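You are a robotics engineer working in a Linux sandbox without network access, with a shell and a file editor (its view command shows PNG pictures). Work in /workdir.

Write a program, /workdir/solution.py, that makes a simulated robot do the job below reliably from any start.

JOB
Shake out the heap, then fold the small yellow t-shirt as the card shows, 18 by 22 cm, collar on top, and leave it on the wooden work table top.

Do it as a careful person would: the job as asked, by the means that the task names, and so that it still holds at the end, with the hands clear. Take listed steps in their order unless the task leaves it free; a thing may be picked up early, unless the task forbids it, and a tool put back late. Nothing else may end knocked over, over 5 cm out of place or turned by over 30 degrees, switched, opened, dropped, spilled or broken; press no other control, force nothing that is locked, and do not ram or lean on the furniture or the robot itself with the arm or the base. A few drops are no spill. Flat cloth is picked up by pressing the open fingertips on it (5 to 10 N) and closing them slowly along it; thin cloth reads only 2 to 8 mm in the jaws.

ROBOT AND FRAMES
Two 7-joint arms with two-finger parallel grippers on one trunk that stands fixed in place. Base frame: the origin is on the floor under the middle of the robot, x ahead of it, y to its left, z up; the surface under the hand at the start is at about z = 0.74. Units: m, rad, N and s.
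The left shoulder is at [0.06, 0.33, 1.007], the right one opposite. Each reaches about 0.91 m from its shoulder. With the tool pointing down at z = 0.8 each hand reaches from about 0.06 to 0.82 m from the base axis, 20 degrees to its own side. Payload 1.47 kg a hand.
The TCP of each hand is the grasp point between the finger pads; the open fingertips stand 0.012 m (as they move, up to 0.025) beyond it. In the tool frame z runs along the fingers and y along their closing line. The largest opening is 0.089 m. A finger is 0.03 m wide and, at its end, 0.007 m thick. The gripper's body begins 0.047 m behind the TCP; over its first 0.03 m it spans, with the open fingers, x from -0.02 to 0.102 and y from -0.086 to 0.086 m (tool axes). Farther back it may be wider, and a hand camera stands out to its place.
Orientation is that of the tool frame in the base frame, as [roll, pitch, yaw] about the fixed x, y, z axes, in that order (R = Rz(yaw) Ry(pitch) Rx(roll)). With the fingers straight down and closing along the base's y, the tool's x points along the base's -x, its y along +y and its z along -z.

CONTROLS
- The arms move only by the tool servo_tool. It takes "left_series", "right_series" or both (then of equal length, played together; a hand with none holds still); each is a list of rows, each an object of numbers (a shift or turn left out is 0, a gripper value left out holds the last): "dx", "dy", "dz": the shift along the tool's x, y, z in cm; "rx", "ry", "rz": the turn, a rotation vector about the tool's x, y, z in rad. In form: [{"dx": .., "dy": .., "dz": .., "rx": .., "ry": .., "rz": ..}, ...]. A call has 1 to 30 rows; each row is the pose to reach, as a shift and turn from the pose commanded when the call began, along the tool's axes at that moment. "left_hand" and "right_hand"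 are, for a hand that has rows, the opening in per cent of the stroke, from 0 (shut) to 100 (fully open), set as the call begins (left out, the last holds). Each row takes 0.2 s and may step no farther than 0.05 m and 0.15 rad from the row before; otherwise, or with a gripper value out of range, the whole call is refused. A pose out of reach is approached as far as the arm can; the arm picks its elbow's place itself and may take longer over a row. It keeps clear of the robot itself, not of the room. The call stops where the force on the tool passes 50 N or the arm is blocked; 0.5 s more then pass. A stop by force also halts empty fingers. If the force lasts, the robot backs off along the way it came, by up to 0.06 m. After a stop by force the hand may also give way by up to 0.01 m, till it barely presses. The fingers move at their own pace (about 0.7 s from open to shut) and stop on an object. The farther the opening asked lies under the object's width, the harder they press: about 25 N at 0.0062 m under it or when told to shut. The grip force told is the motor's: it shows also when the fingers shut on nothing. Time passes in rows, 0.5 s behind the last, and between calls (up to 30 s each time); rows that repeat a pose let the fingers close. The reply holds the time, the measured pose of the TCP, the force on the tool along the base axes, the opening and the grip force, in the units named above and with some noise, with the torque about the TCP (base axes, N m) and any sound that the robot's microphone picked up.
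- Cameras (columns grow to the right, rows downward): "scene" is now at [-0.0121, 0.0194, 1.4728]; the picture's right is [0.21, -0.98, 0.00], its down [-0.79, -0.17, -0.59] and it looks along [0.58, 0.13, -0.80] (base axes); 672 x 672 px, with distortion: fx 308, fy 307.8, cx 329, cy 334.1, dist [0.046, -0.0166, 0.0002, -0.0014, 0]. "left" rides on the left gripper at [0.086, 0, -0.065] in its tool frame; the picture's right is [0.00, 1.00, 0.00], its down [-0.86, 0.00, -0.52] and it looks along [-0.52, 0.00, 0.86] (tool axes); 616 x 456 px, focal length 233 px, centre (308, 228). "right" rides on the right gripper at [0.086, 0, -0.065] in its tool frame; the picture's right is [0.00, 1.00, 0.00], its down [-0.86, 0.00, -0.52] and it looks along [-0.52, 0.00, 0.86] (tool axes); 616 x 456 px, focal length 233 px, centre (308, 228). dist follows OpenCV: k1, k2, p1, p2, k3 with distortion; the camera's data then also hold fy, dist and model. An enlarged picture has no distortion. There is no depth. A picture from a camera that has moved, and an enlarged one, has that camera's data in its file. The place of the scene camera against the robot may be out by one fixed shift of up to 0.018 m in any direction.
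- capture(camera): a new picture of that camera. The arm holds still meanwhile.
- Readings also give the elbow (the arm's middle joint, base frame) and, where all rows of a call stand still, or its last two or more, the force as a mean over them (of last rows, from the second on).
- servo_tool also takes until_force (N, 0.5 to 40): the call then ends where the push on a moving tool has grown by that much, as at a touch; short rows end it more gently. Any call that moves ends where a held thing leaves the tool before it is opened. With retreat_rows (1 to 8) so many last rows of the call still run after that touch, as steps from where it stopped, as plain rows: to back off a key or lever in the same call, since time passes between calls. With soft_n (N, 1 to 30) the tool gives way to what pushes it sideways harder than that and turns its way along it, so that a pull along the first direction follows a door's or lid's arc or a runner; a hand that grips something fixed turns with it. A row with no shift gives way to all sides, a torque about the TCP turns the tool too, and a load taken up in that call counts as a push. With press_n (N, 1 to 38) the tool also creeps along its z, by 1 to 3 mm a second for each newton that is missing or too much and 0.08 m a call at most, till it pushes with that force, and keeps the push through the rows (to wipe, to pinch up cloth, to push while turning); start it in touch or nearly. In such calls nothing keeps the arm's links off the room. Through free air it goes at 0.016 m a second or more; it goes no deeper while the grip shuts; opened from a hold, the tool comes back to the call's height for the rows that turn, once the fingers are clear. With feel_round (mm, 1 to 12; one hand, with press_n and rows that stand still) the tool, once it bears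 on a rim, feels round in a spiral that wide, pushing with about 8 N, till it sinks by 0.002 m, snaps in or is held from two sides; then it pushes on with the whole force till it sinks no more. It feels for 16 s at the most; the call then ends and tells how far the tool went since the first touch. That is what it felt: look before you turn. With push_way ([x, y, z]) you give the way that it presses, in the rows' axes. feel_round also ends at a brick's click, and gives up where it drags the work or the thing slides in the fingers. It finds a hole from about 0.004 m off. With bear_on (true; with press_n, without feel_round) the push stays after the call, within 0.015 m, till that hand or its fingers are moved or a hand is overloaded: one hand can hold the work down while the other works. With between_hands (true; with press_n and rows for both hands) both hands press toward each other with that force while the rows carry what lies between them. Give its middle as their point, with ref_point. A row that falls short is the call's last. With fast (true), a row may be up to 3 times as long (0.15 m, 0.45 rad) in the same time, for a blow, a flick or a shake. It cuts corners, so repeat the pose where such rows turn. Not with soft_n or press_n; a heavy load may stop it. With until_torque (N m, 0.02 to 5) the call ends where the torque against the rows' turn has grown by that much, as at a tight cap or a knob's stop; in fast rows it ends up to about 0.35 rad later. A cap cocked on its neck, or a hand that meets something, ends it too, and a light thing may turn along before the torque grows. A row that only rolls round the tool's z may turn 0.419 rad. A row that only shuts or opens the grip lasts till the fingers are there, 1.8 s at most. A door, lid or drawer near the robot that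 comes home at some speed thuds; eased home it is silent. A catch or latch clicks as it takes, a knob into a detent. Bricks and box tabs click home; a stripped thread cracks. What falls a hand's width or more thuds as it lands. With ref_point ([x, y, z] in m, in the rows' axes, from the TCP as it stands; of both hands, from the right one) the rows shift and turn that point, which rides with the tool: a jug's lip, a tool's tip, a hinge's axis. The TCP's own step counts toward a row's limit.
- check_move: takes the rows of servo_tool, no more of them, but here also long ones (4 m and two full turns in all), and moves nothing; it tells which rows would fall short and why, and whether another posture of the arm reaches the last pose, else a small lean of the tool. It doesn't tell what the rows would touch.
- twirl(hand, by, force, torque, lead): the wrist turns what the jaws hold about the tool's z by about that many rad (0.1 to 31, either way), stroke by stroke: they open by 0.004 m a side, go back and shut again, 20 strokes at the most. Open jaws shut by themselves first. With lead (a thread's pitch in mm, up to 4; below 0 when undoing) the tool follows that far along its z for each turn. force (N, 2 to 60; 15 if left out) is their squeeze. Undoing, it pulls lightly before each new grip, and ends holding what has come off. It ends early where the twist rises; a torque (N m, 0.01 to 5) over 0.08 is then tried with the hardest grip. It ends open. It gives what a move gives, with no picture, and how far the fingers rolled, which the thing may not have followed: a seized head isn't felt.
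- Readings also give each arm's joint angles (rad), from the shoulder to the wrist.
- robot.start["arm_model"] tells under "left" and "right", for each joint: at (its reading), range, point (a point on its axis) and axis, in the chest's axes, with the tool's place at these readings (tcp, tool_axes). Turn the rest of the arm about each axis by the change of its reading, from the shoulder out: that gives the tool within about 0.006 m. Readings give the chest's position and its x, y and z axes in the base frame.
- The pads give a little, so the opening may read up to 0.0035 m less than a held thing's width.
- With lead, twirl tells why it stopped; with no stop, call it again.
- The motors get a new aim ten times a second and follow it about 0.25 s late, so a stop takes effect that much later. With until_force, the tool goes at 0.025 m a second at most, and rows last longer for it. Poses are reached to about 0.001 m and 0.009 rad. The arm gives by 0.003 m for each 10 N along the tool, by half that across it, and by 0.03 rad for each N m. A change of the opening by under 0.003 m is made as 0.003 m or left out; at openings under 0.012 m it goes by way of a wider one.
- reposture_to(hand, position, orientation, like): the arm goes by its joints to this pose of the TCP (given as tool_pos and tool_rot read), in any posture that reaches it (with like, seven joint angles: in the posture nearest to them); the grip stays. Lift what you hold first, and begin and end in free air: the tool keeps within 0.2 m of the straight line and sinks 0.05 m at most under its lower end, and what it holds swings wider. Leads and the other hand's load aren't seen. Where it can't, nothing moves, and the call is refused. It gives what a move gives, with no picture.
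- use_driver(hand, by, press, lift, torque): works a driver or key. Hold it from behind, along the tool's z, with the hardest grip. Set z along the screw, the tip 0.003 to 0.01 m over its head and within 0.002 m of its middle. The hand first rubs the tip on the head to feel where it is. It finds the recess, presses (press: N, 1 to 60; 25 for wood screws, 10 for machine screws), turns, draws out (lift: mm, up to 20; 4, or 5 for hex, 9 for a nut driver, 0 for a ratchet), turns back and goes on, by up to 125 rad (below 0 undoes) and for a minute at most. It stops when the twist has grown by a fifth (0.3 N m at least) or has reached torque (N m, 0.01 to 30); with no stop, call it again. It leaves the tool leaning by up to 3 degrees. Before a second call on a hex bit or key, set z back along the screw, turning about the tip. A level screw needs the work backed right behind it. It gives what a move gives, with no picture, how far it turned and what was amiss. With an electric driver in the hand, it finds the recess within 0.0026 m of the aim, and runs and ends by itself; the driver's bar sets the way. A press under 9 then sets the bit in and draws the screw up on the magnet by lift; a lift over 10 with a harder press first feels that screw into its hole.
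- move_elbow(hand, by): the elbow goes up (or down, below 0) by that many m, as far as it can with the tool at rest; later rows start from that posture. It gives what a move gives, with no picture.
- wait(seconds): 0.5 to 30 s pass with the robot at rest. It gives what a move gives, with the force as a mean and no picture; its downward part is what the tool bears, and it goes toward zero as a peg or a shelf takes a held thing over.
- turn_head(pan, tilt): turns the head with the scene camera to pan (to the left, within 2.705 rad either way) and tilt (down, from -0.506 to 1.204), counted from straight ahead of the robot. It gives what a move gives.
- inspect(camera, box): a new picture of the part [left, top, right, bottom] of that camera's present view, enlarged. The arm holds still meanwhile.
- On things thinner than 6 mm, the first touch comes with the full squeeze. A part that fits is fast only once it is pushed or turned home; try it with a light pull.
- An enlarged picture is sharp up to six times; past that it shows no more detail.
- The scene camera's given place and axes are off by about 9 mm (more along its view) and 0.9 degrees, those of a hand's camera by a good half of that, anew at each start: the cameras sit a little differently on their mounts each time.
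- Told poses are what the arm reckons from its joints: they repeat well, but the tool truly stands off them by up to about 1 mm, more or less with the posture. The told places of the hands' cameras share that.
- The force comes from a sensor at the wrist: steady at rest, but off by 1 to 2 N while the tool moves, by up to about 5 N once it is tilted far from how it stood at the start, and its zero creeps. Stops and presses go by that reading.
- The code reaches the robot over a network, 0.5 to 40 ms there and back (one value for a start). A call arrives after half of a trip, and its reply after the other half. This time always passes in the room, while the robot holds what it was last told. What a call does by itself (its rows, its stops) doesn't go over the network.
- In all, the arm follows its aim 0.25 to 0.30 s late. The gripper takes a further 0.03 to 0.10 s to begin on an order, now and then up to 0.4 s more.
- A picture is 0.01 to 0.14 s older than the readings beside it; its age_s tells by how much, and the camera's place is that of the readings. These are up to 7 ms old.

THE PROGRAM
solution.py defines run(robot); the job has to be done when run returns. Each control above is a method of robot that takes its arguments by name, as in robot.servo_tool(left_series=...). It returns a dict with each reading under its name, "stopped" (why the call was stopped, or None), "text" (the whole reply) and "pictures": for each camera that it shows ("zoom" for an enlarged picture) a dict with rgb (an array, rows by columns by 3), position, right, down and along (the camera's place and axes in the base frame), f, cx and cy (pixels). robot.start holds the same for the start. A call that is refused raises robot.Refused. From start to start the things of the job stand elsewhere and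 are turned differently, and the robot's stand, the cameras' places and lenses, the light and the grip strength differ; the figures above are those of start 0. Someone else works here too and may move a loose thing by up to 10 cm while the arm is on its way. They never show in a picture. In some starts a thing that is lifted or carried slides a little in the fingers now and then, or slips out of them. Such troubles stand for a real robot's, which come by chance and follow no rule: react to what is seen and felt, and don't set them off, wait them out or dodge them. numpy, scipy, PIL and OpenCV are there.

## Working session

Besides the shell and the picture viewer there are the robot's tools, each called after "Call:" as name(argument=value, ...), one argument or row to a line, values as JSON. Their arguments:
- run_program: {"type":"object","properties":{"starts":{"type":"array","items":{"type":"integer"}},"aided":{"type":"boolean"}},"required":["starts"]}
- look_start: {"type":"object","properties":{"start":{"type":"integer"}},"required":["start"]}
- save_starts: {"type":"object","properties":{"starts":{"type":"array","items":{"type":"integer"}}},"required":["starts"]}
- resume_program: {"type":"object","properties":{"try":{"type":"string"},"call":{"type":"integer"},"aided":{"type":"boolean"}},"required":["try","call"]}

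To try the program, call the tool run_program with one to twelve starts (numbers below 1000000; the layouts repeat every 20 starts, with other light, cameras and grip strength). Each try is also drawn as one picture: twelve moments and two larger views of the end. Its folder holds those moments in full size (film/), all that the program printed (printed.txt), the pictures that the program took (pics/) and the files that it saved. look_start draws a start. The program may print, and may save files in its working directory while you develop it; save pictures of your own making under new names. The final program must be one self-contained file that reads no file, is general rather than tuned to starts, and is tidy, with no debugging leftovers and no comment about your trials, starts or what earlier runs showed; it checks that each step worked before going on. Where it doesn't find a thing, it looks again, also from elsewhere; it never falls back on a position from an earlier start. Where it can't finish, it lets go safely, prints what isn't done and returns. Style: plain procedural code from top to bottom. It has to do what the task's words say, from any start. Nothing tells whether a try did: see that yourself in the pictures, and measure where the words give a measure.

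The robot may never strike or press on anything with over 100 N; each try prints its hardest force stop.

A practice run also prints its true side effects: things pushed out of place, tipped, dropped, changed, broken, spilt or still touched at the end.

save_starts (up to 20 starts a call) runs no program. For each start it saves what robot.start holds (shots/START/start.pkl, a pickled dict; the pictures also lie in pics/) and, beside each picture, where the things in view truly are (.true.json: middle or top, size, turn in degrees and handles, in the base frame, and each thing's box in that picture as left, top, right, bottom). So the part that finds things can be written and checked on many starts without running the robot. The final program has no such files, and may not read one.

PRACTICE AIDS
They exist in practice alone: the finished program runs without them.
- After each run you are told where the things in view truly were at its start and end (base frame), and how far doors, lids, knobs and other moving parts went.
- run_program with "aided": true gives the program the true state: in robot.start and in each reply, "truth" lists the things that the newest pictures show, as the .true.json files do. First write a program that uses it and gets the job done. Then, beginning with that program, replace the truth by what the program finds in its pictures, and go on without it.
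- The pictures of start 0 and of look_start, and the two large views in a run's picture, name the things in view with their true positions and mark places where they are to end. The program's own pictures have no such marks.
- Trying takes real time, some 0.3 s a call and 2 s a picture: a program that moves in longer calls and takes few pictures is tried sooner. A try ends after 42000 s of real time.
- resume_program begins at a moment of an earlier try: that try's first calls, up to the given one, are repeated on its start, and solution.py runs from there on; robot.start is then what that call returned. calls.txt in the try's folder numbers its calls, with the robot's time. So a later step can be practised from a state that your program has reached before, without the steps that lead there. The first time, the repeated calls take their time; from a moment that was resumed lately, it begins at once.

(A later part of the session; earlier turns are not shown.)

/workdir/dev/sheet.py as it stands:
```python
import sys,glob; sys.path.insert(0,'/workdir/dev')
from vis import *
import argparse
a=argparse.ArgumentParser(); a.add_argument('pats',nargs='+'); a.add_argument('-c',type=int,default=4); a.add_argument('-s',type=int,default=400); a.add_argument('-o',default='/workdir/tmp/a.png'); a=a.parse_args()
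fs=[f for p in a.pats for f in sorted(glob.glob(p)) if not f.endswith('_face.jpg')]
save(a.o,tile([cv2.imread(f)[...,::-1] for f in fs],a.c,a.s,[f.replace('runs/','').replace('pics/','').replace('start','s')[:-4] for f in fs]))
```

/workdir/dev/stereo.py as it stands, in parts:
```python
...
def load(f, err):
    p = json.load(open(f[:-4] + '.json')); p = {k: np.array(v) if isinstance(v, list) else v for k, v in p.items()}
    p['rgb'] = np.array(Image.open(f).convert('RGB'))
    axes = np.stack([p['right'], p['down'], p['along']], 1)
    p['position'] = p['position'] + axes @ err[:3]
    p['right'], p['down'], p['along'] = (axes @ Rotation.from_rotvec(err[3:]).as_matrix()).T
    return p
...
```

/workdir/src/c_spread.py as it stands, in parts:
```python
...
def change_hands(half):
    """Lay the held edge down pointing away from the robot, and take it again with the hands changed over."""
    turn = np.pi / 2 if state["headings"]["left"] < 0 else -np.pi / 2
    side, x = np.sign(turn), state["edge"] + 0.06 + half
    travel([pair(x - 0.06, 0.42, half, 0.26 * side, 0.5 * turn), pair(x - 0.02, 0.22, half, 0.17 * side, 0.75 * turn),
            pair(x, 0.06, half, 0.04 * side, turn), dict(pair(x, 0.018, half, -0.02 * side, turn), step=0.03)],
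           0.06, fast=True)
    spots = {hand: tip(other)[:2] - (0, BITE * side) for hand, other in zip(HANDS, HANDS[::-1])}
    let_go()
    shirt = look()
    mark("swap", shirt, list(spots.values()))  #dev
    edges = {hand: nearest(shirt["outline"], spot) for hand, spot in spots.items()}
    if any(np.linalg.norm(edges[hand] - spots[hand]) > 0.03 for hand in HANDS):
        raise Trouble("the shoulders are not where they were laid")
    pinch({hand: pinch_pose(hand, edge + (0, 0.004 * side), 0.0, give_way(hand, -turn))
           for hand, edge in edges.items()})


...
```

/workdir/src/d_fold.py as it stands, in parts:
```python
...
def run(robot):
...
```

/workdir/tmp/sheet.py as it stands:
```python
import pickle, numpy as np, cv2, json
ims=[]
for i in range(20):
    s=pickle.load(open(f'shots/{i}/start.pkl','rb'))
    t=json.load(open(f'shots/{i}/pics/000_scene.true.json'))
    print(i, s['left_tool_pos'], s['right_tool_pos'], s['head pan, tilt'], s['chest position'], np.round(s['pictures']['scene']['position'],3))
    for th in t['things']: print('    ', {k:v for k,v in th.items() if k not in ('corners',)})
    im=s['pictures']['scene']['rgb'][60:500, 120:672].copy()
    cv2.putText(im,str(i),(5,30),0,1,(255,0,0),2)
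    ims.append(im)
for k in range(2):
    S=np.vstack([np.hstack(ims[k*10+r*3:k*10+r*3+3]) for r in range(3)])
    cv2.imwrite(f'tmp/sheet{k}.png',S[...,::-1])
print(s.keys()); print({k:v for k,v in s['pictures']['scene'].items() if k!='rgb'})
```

View /workdir/tmp/a.png

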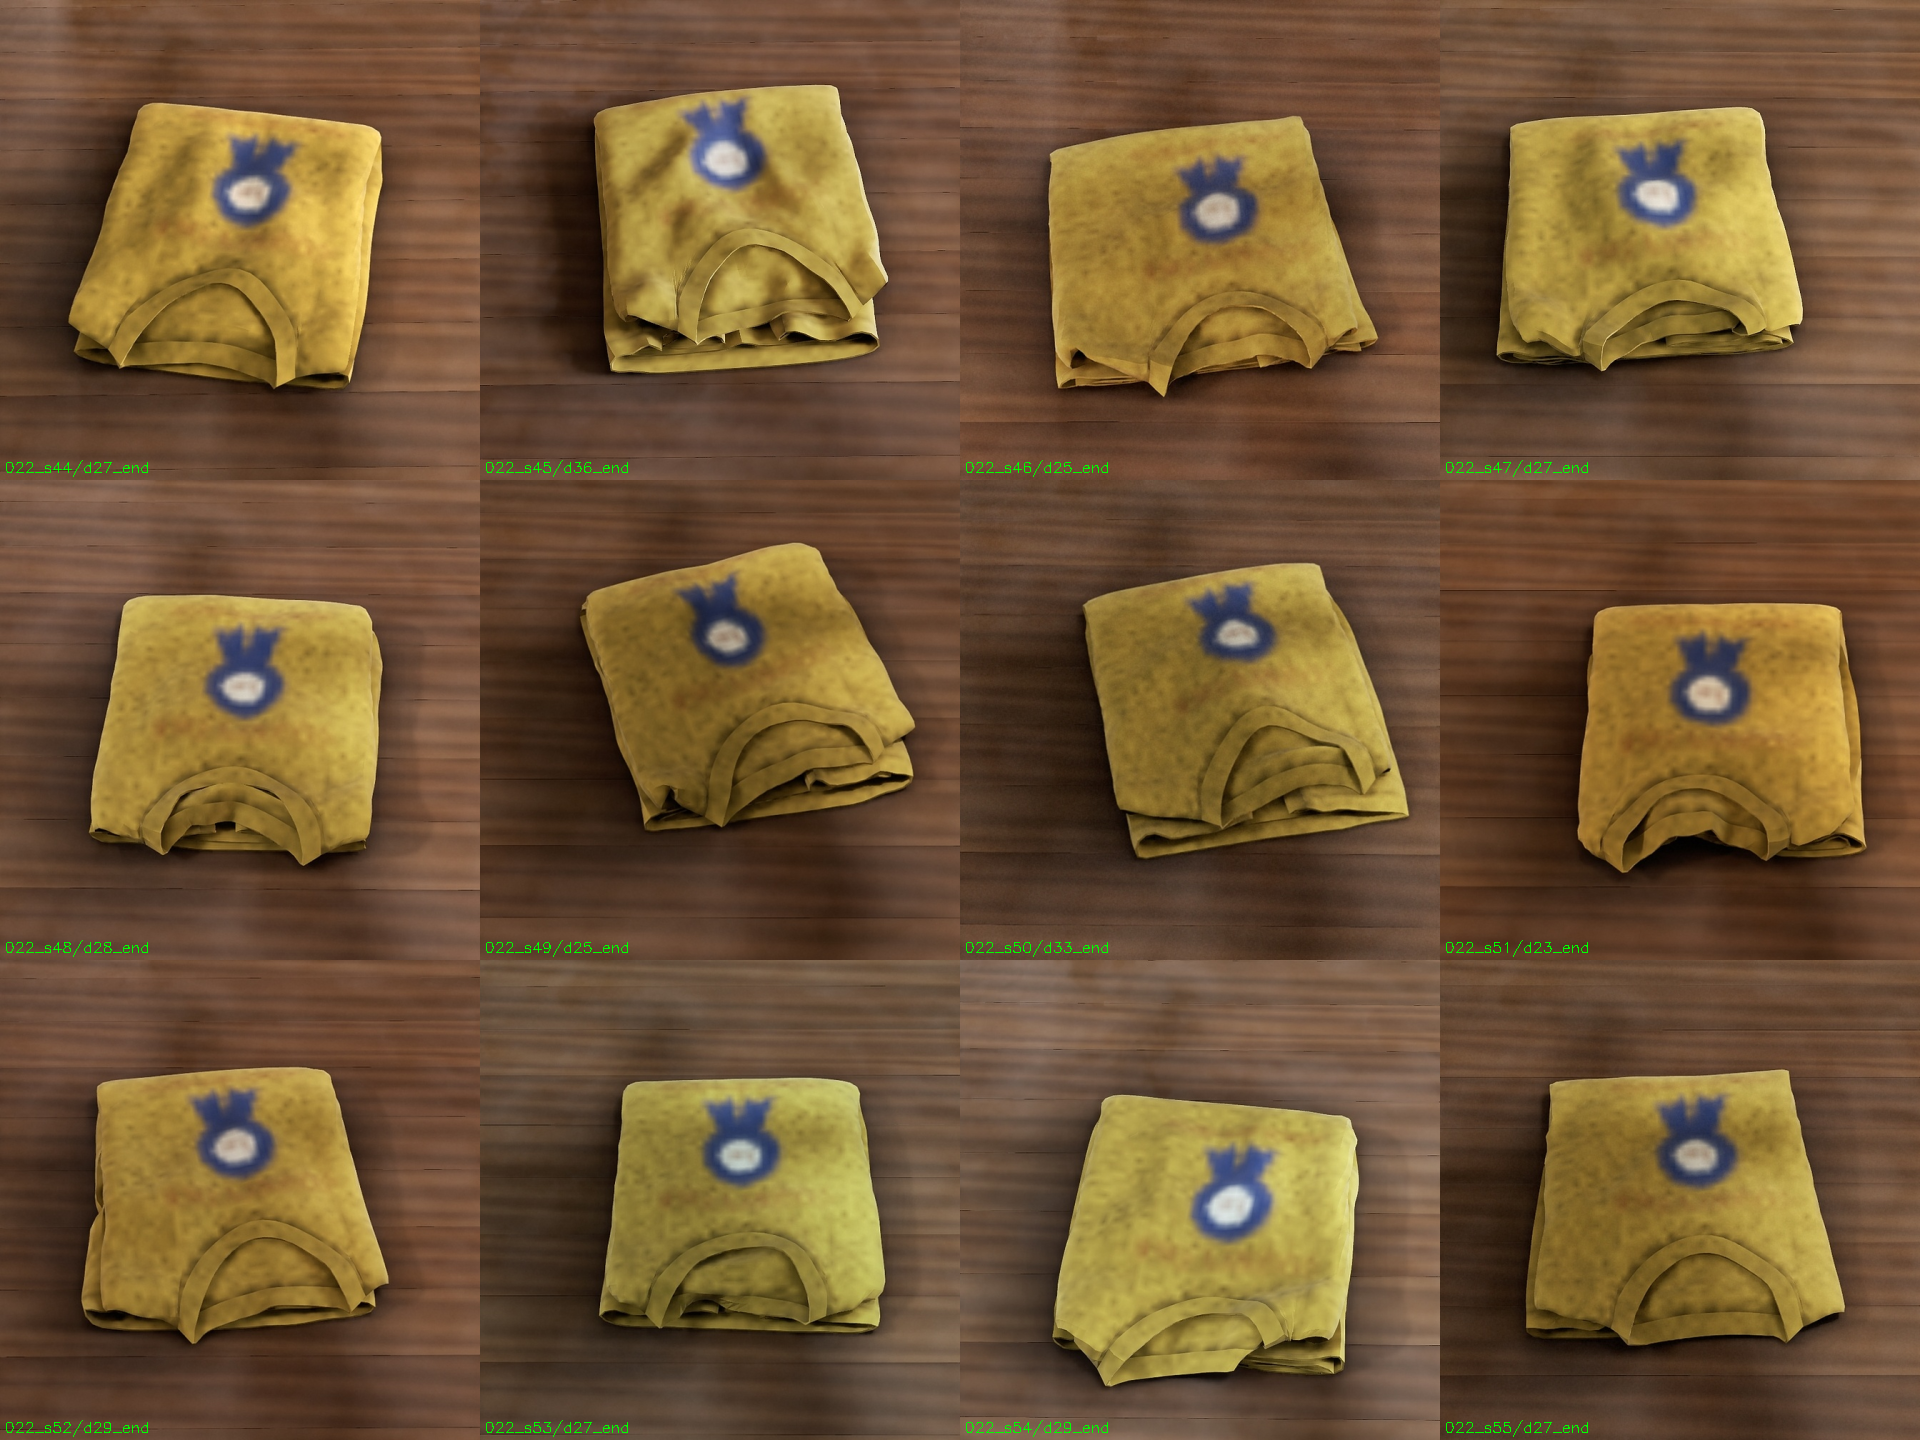

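```bash
cd /workdir; python3 - <<'E'
import glob,subprocess
fs=[]
for s in range(44,56):
    d='runs/022_start%d/'%s
    g=lambda n:sorted(glob.glob(d+'d*_%s.jpg'%n))
    fs+=[g('flat')[-1],g('one')[-1],g('two')[-1]]
subprocess.run(['python3','dev/sheet.py',*fs,'-c','6','-s','330'])
E
for d in runs/022_*; do echo "$d $(grep '^==' $d/log.txt | tail -1 | sed 's/\].*//; s/corners/c/g; s/shoulders/S/g; s/line/l/g' | tr -d "'")"; grep "ready?\|crease\|widths\|   lean" $d/log.txt | cut -c1-130; done
```

```text
runs/022_start44 == [heap, l, c, c, S
   ready? [-0.001, -0.002, 0.004, 0.002] 0.016 [0.041, 0.025] -0.051 tips 0.243 -0.245
   lean 0.08
   crease [-0.082, -0.083] 0.004
   lean 0.08
   widths [0.176, 0.174]
   widths [0.181, 0.19] length 0.239
   widths [0.168, 0.175] length 0.209 rosette [0.15, -0.012]
   widths [0.175, 0.173] length 0.21 rosette [0.147, -0.012]
   END widths [0.18, 0.174] length 0.221 stray 0.002 skew 0.002 rosette [0.145, -0.011]
runs/022_start45 == [heap, l, c, l, c, c, c, c, S
   ready? [0.008, 0.013, 0.014, 0.002] 0.016 [0.034, 0.05] 0.051 tips 0.243 -0.247
   lean 0.2
   crease [-0.086, -0.085] 0.005
   lean 0.08
   widths [0.168, 0.169]
   widths [0.172, 0.169]
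   widths [0.177, 0.175] length 0.227
   widths [0.161, 0.169] length 0.211 rosette [0.166, -0.007]
   widths [0.165, 0.172] length 0.21 rosette [0.161, -0.004]
   END widths [0.171, 0.174] length 0.214 stray 0.002 skew 0.002 rosette [0.162, -0.003]
runs/022_start46 == [heap, l, c, hem, S
   ready? [0.004, 0.005, 0.003, 0.005] 0.016 [0.037, 0.037] -0.002 tips 0.241 -0.235
   lean 0.08
   crease [-0.066, -0.066] 0.002
   lean 0.08
   widths [0.183, 0.172]
   widths [0.174, 0.184] length 0.238
   widths [0.197, 0.172] length 0.199 rosette [0.144, -0.019]
   widths [0.198, 0.172] length 0.202 rosette [0.14, -0.018]
   END widths [0.2, 0.172] length 0.212 stray 0.002 skew 0.005 rosette [0.14, -0.018]
runs/022_start47 == [heap, l, c, S, S, S
   ready? [0.013, 0.014, 0.007, 0.017] 0.016 [0.051, 0.045] -0.02 tips 0.249 -0.206
   ready? [0.008, 0.025, 0.004, 0.017] 0.02 [0.044, 0.046] 0.005 tips 0.206 -0.208
   ready? [0.009, 0.015, 0.003, 0.015] 0.024 [0.047, 0.047] -0.001 tips 0.234 -0.212
   lean 0.3
   crease [-0.084, -0.084] 0.002
   lean 0.08
   widths [0.174, 0.179]
   widths [0.18, 0.18] length 0.226
   widths [0.186, 0.181] length 0.202 rosette [0.135, -0.011]
   widths [0.191, 0.186] length 0.206 rosette [0.13, -0.012]
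   END widths [0.193, 0.185] length 0.213 stray 0.002 skew 0.003 rosette [0.124, -0.011]
runs/022_start48 == [heap, l, c, l, c, c, S
   ready? [0.006, 0.007, 0.001, 0.006] 0.016 [0.04, 0.031] -0.028 tips 0.232 -0.239
   lean 0.08
   crease [-0.083, -0.08] 0.002
   lean 0.2
   widths [0.169, 0.173]
   widths [0.17, 0.178] length 0.235
   widths [0.169, 0.182] length 0.203 rosette [0.138, 0.003]
   widths [0.174, 0.183] length 0.21 rosette [0.136, -0.0]
   END widths [0.174, 0.184] length 0.214 stray 0.002 skew 0.006 rosette [0.134, -0.0]
runs/022_start49 == [heap, l, c, c, S
   ready? [0.007, -0.002, 0.005, 0.002] 0.016 [0.026, 0.048] 0.068 tips 0.25 -0.242
   lean 0.4
   crease [-0.093, -0.079] 0.002
   lean 0.08
   widths [0.181, 0.179]
   widths [0.183, 0.183] length 0.232
   widths [0.18, 0.193] length 0.209 rosette [0.155, 0.001]
   widths [0.182, 0.189] length 0.209 rosette [0.154, 0.001]
   END widths [0.19, 0.188] length 0.218 stray 0.002 skew 0.003 rosette [0.154, -0.001]
runs/022_start50 == [heap, l, c, c, c, S, S
   ready? [0.007, 0.005, 0.001, 0.021] 0.016 [0.017, 0.043] 0.08 tips 0.197 -0.248
   ready? [0.004, 0.011, 0.0, 0.015] 0.02 [0.036, 0.041] 0.014 tips 0.211 -0.211
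   lean 0.4
   crease [-0.085, -0.083] 0.003
   lean 0.08
   widths [0.175, 0.178]
   widths [0.176, 0.176]
   widths [0.186, 0.182] length 0.233
   widths [0.174, 0.182] length 0.213 rosette [0.158, -0.012]
   widths [0.175, 0.18] length 0.213 rosette [0.156, -0.013]
   END widths [0.181, 0.182] length 0.221 stray 0.002 skew 0.005 rosette [0.158, -0.013]
runs/022_start51 == [heap, l, c, S
   ready? [0.003, 0.013, 0.003, 0.005] 0.016 [0.031, 0.034] 0.011 tips 0.254 -0.236
   lean 0.2
   crease [-0.091, -0.092] 0.003
   lean 0.08
   widths [0.173, 0.171]
   widths [0.191, 0.175] length 0.232
   widths [0.165, 0.179] length 0.198 rosette [0.138, 0.003]
   widths [0.169, 0.18] length 0.204 rosette [0.134, 0.001]
   END widths [0.176, 0.176] length 0.218 stray 0.002 skew 0.004 rosette [0.133, 0.003]
runs/022_start52 == [heap, l, c, c, c, S
   ready? [0.015, 0.004, 0.002, 0.002] 0.016 [0.042, 0.04] -0.005 tips 0.242 -0.248
   lean 0.08
   crease [-0.089, -0.075] 0.005
   lean 0.08
   widths [0.166, 0.165]
   widths [0.164, 0.187] length 0.237
   widths [0.178, 0.166] length 0.204 rosette [0.146, -0.009]
   widths [0.181, 0.165] length 0.206 rosette [0.147, -0.009]
   END widths [0.18, 0.168] length 0.214 stray 0.005 skew 0.006 rosette [0.144, -0.008]
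runs/022_start53 == [heap, l, c, c, S
   ready? [0.006, 0.006, 0.005, 0.003] 0.016 [0.033, 0.033] 0.001 tips 0.247 -0.241
   lean 0.08
   crease [-0.089, -0.091] 0.004
   lean 0.08
   widths [0.17, 0.175]
   widths [0.172, 0.182] length 0.23
   widths [0.181, 0.169] length 0.207 rosette [0.15, -0.0]
   widths [0.183, 0.171] length 0.204 rosette [0.139, 0.001]
   END widths [0.184, 0.175] length 0.211 stray 0.003 skew 0.006 rosette [0.142, 0.0]
runs/022_start54 == [heap, l, c, c, c, hem, S
   ready? [0.008, 0.013, -0.0, 0.005] 0.016 [0.049, 0.038] -0.036 tips 0.248 -0.234
   lean 0.08
   crease [-0.079, -0.073] 0.006
   lean 0.08
   widths [0.181, 0.172]
   widths [0.181, 0.179] length 0.226
   widths [0.17, 0.181] length 0.194 rosette [0.128, -0.017]
   widths [0.18, 0.186] length 0.2 rosette [0.118, -0.016]
   END widths [0.18, 0.181] length 0.213 stray 0.002 skew 0.008 rosette [0.123, -0.016]
runs/022_start55 == [heap, l, c, c, S
   ready? [0.009, 0.007, 0.002, 0.002] 0.016 [0.049, 0.04] -0.029 tips 0.247 -0.243
   lean 0.08
   crease [-0.074, -0.076] 0.007
   lean 0.08
   widths [0.172, 0.181]
   widths [0.177, 0.185] length 0.238
   widths [0.189, 0.173] length 0.21 rosette [0.147, -0.017]
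   widths [0.189, 0.174] length 0.207 rosette [0.146, -0.017]
   END widths [0.191, 0.175] length 0.223 stray 0.002 skew 0.005 rosette [0.143, -0.015]
```

View /workdir/tmp/a.png

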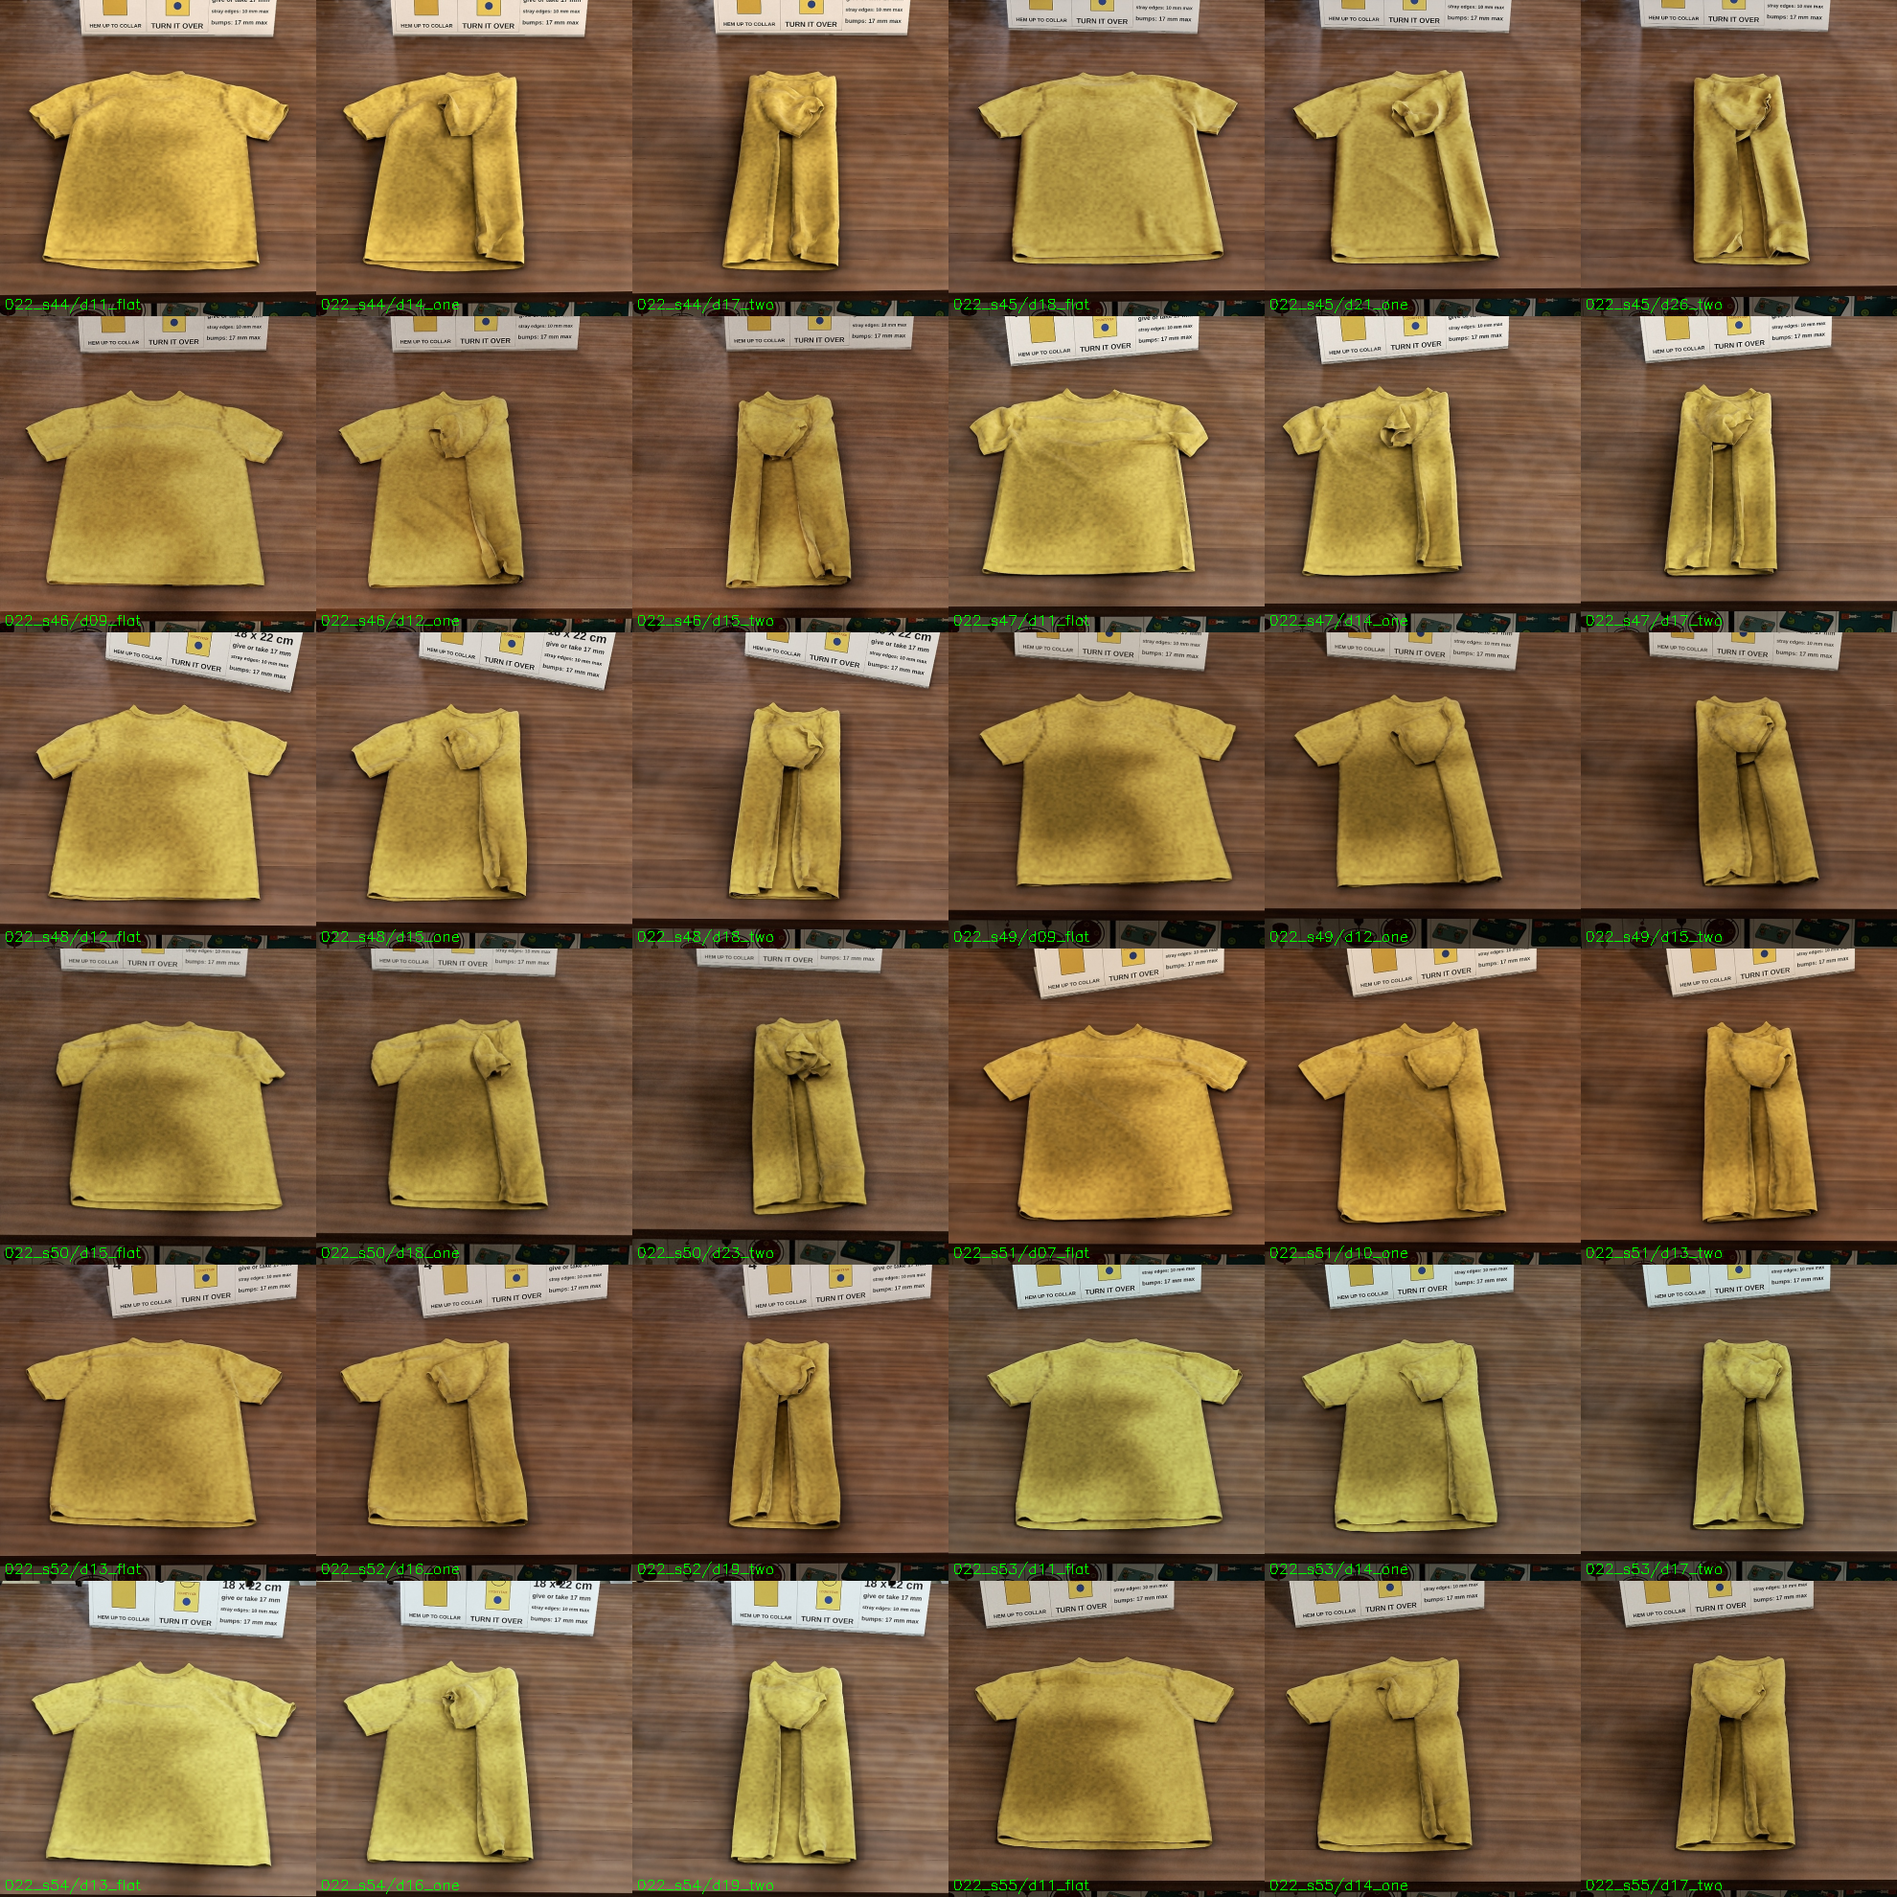

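```bash
cd /workdir; grep -A5 "## two" runs/022_start54/log.txt | cut -c1-220; python3 dev/stereo.py 022_start44:-1:0.63 022_start48:-1:0.63 022_start54:-1:0.59 022_start55:-1:0.63
```

```text
## two frame [0.443, 0.019] 0.006
   L [0.09, 0.09, 0.09, 0.09, 0.09, 0.089, 0.089, 0.089, 0.089, 0.089, 0.089, 0.087, 0.087, 0.087, 0.086, 0.086, 0.086, 0.088, 0.088, 0.086, 0.078, 0.046]
   R [-0.098, -0.1, -0.088, -0.088, -0.088, -0.089, -0.089, -0.089, -0.089, -0.089, -0.089, -0.089, -0.089, -0.089, -0.088, -0.086, -0.086, -0.086, -0.086, -0.084, -0.078, -0.056]
   near [-0.004, -0.002, -0.002, -0.0, -0.0, 0.0, 0.0, 0.002, 0.0]
   far [0.41, 0.428, 0.424, 0.416, 0.414, 0.42, 0.43, 0.418, 0.406]
   widths [0.181, 0.172]
```

View /workdir/tmp/a.png

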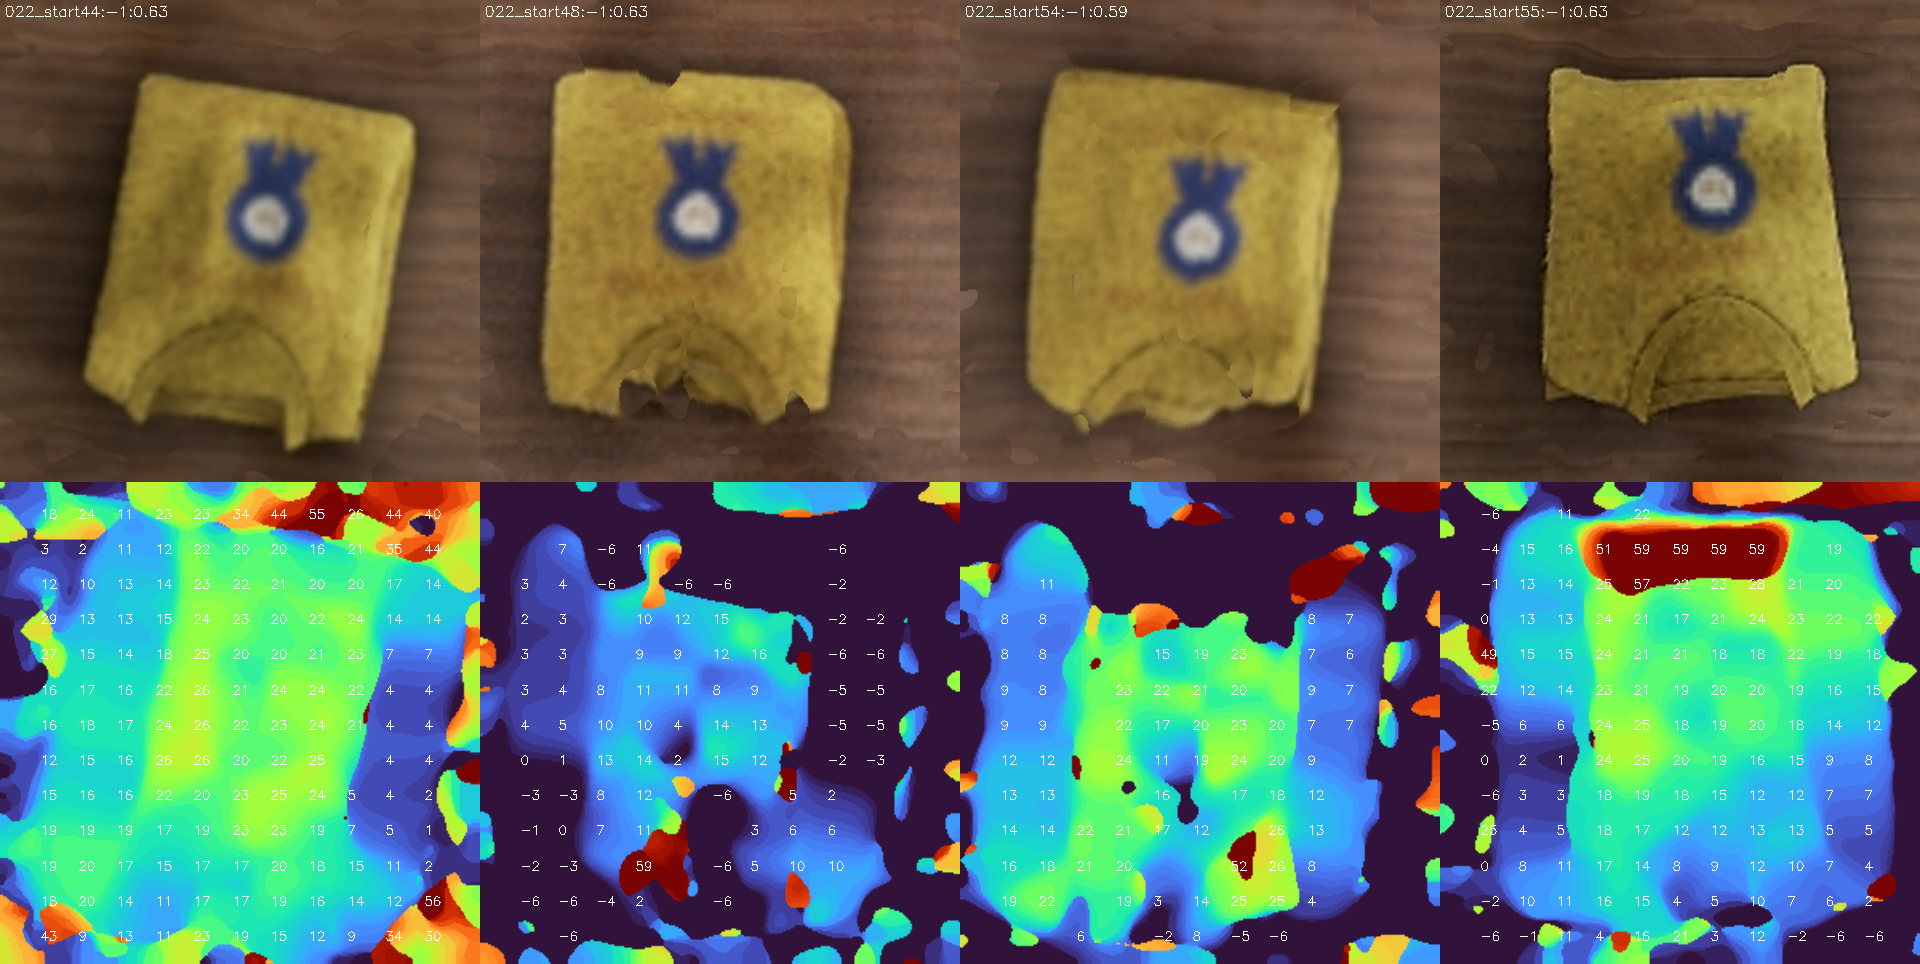

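```bash
cd /workdir; ls runs/022_start44/pics | tail -8; ls shots/0/pics; python3 - <<'E'
import json,glob
for f in glob.glob('/workdir/shots/0/pics/*.true.json'):
    d=json.load(open(f)); 
    for t in (d if isinstance(d,list) else d.get('things',[d])):
        if 'own_corners' in t: print(f,t)
E
grep "     T" runs/022_start44/log.txt | tail -2
```

```text
185_zoom.json
185_zoom.png
193_left.json
193_left.png
194_right.json
194_right.png
195_zoom.json
195_zoom.png
000_left.json
000_left.png
000_left.true.json
000_right.json
000_right.png
000_right.true.json
000_scene.json
000_scene.png
000_scene.true.json
/workdir/shots/0/pics/000_scene.true.json {'name': 'small yellow t-shirt', 'centre': [0.579, 0.152, 0.774], 'corners': [[0.589, 0.261, 0.749], [0.478, 0.176, 0.742], [0.654, 0.049, 0.746], [0.686, 0.132, 0.753]], 'top_z': 0.86, 'own_corners': [[0.648, 0.152, 0.742], [0.591, 0.152, 0.741], [0.55, 0.246, 0.741], [0.638, 0.07, 0.745]], 'lies_open': 0.21, 'neck': [0.488, 0.157, 0.741], 'box': [286, 285, 358, 343]}
/workdir/shots/0/pics/000_right.true.json {'name': 'small yellow t-shirt', 'centre': [0.579, 0.152, 0.774], 'corners': [[0.589, 0.261, 0.749], [0.478, 0.176, 0.742], [0.654, 0.049, 0.746], [0.686, 0.132, 0.753]], 'top_z': 0.86, 'own_corners': [[0.648, 0.152, 0.742], [0.591, 0.152, 0.741], [0.55, 0.246, 0.741], [0.638, 0.07, 0.745]], 'lies_open': 0.21, 'neck': [0.488, 0.157, 0.741], 'box': [519, 186, 616, 284]}
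/workdir/shots/0/pics/000_left.true.json {'name': 'small yellow t-shirt', 'centre': [0.579, 0.152, 0.774], 'corners': [[0.589, 0.261, 0.749], [0.478, 0.176, 0.742], [0.654, 0.049, 0.746], [0.686, 0.132, 0.753]], 'top_z': 0.86, 'own_corners': [[0.648, 0.152, 0.742], [0.591, 0.152, 0.741], [0.55, 0.246, 0.741], [0.638, 0.07, 0.745]], 'lies_open': 0.21, 'neck': [0.488, 0.157, 0.741], 'box': [280, 166, 397, 273]}
     T H [[0.532, -0.001, 0.757], [0.533, 0.029, 0.75]] S [[0.59, -0.05, 0.749], [0.612, 0.047, 0.755]] N [0.523, 0.017, 0.747] open 0.25 top 0.776 {}
     T H [[0.541, -0.003, 0.754], [0.534, 0.029, 0.75]] S [[0.591, -0.049, 0.749], [0.612, 0.047, 0.755]] N [0.524, 0.017, 0.744] open 0.25 top 0.769 {}
```

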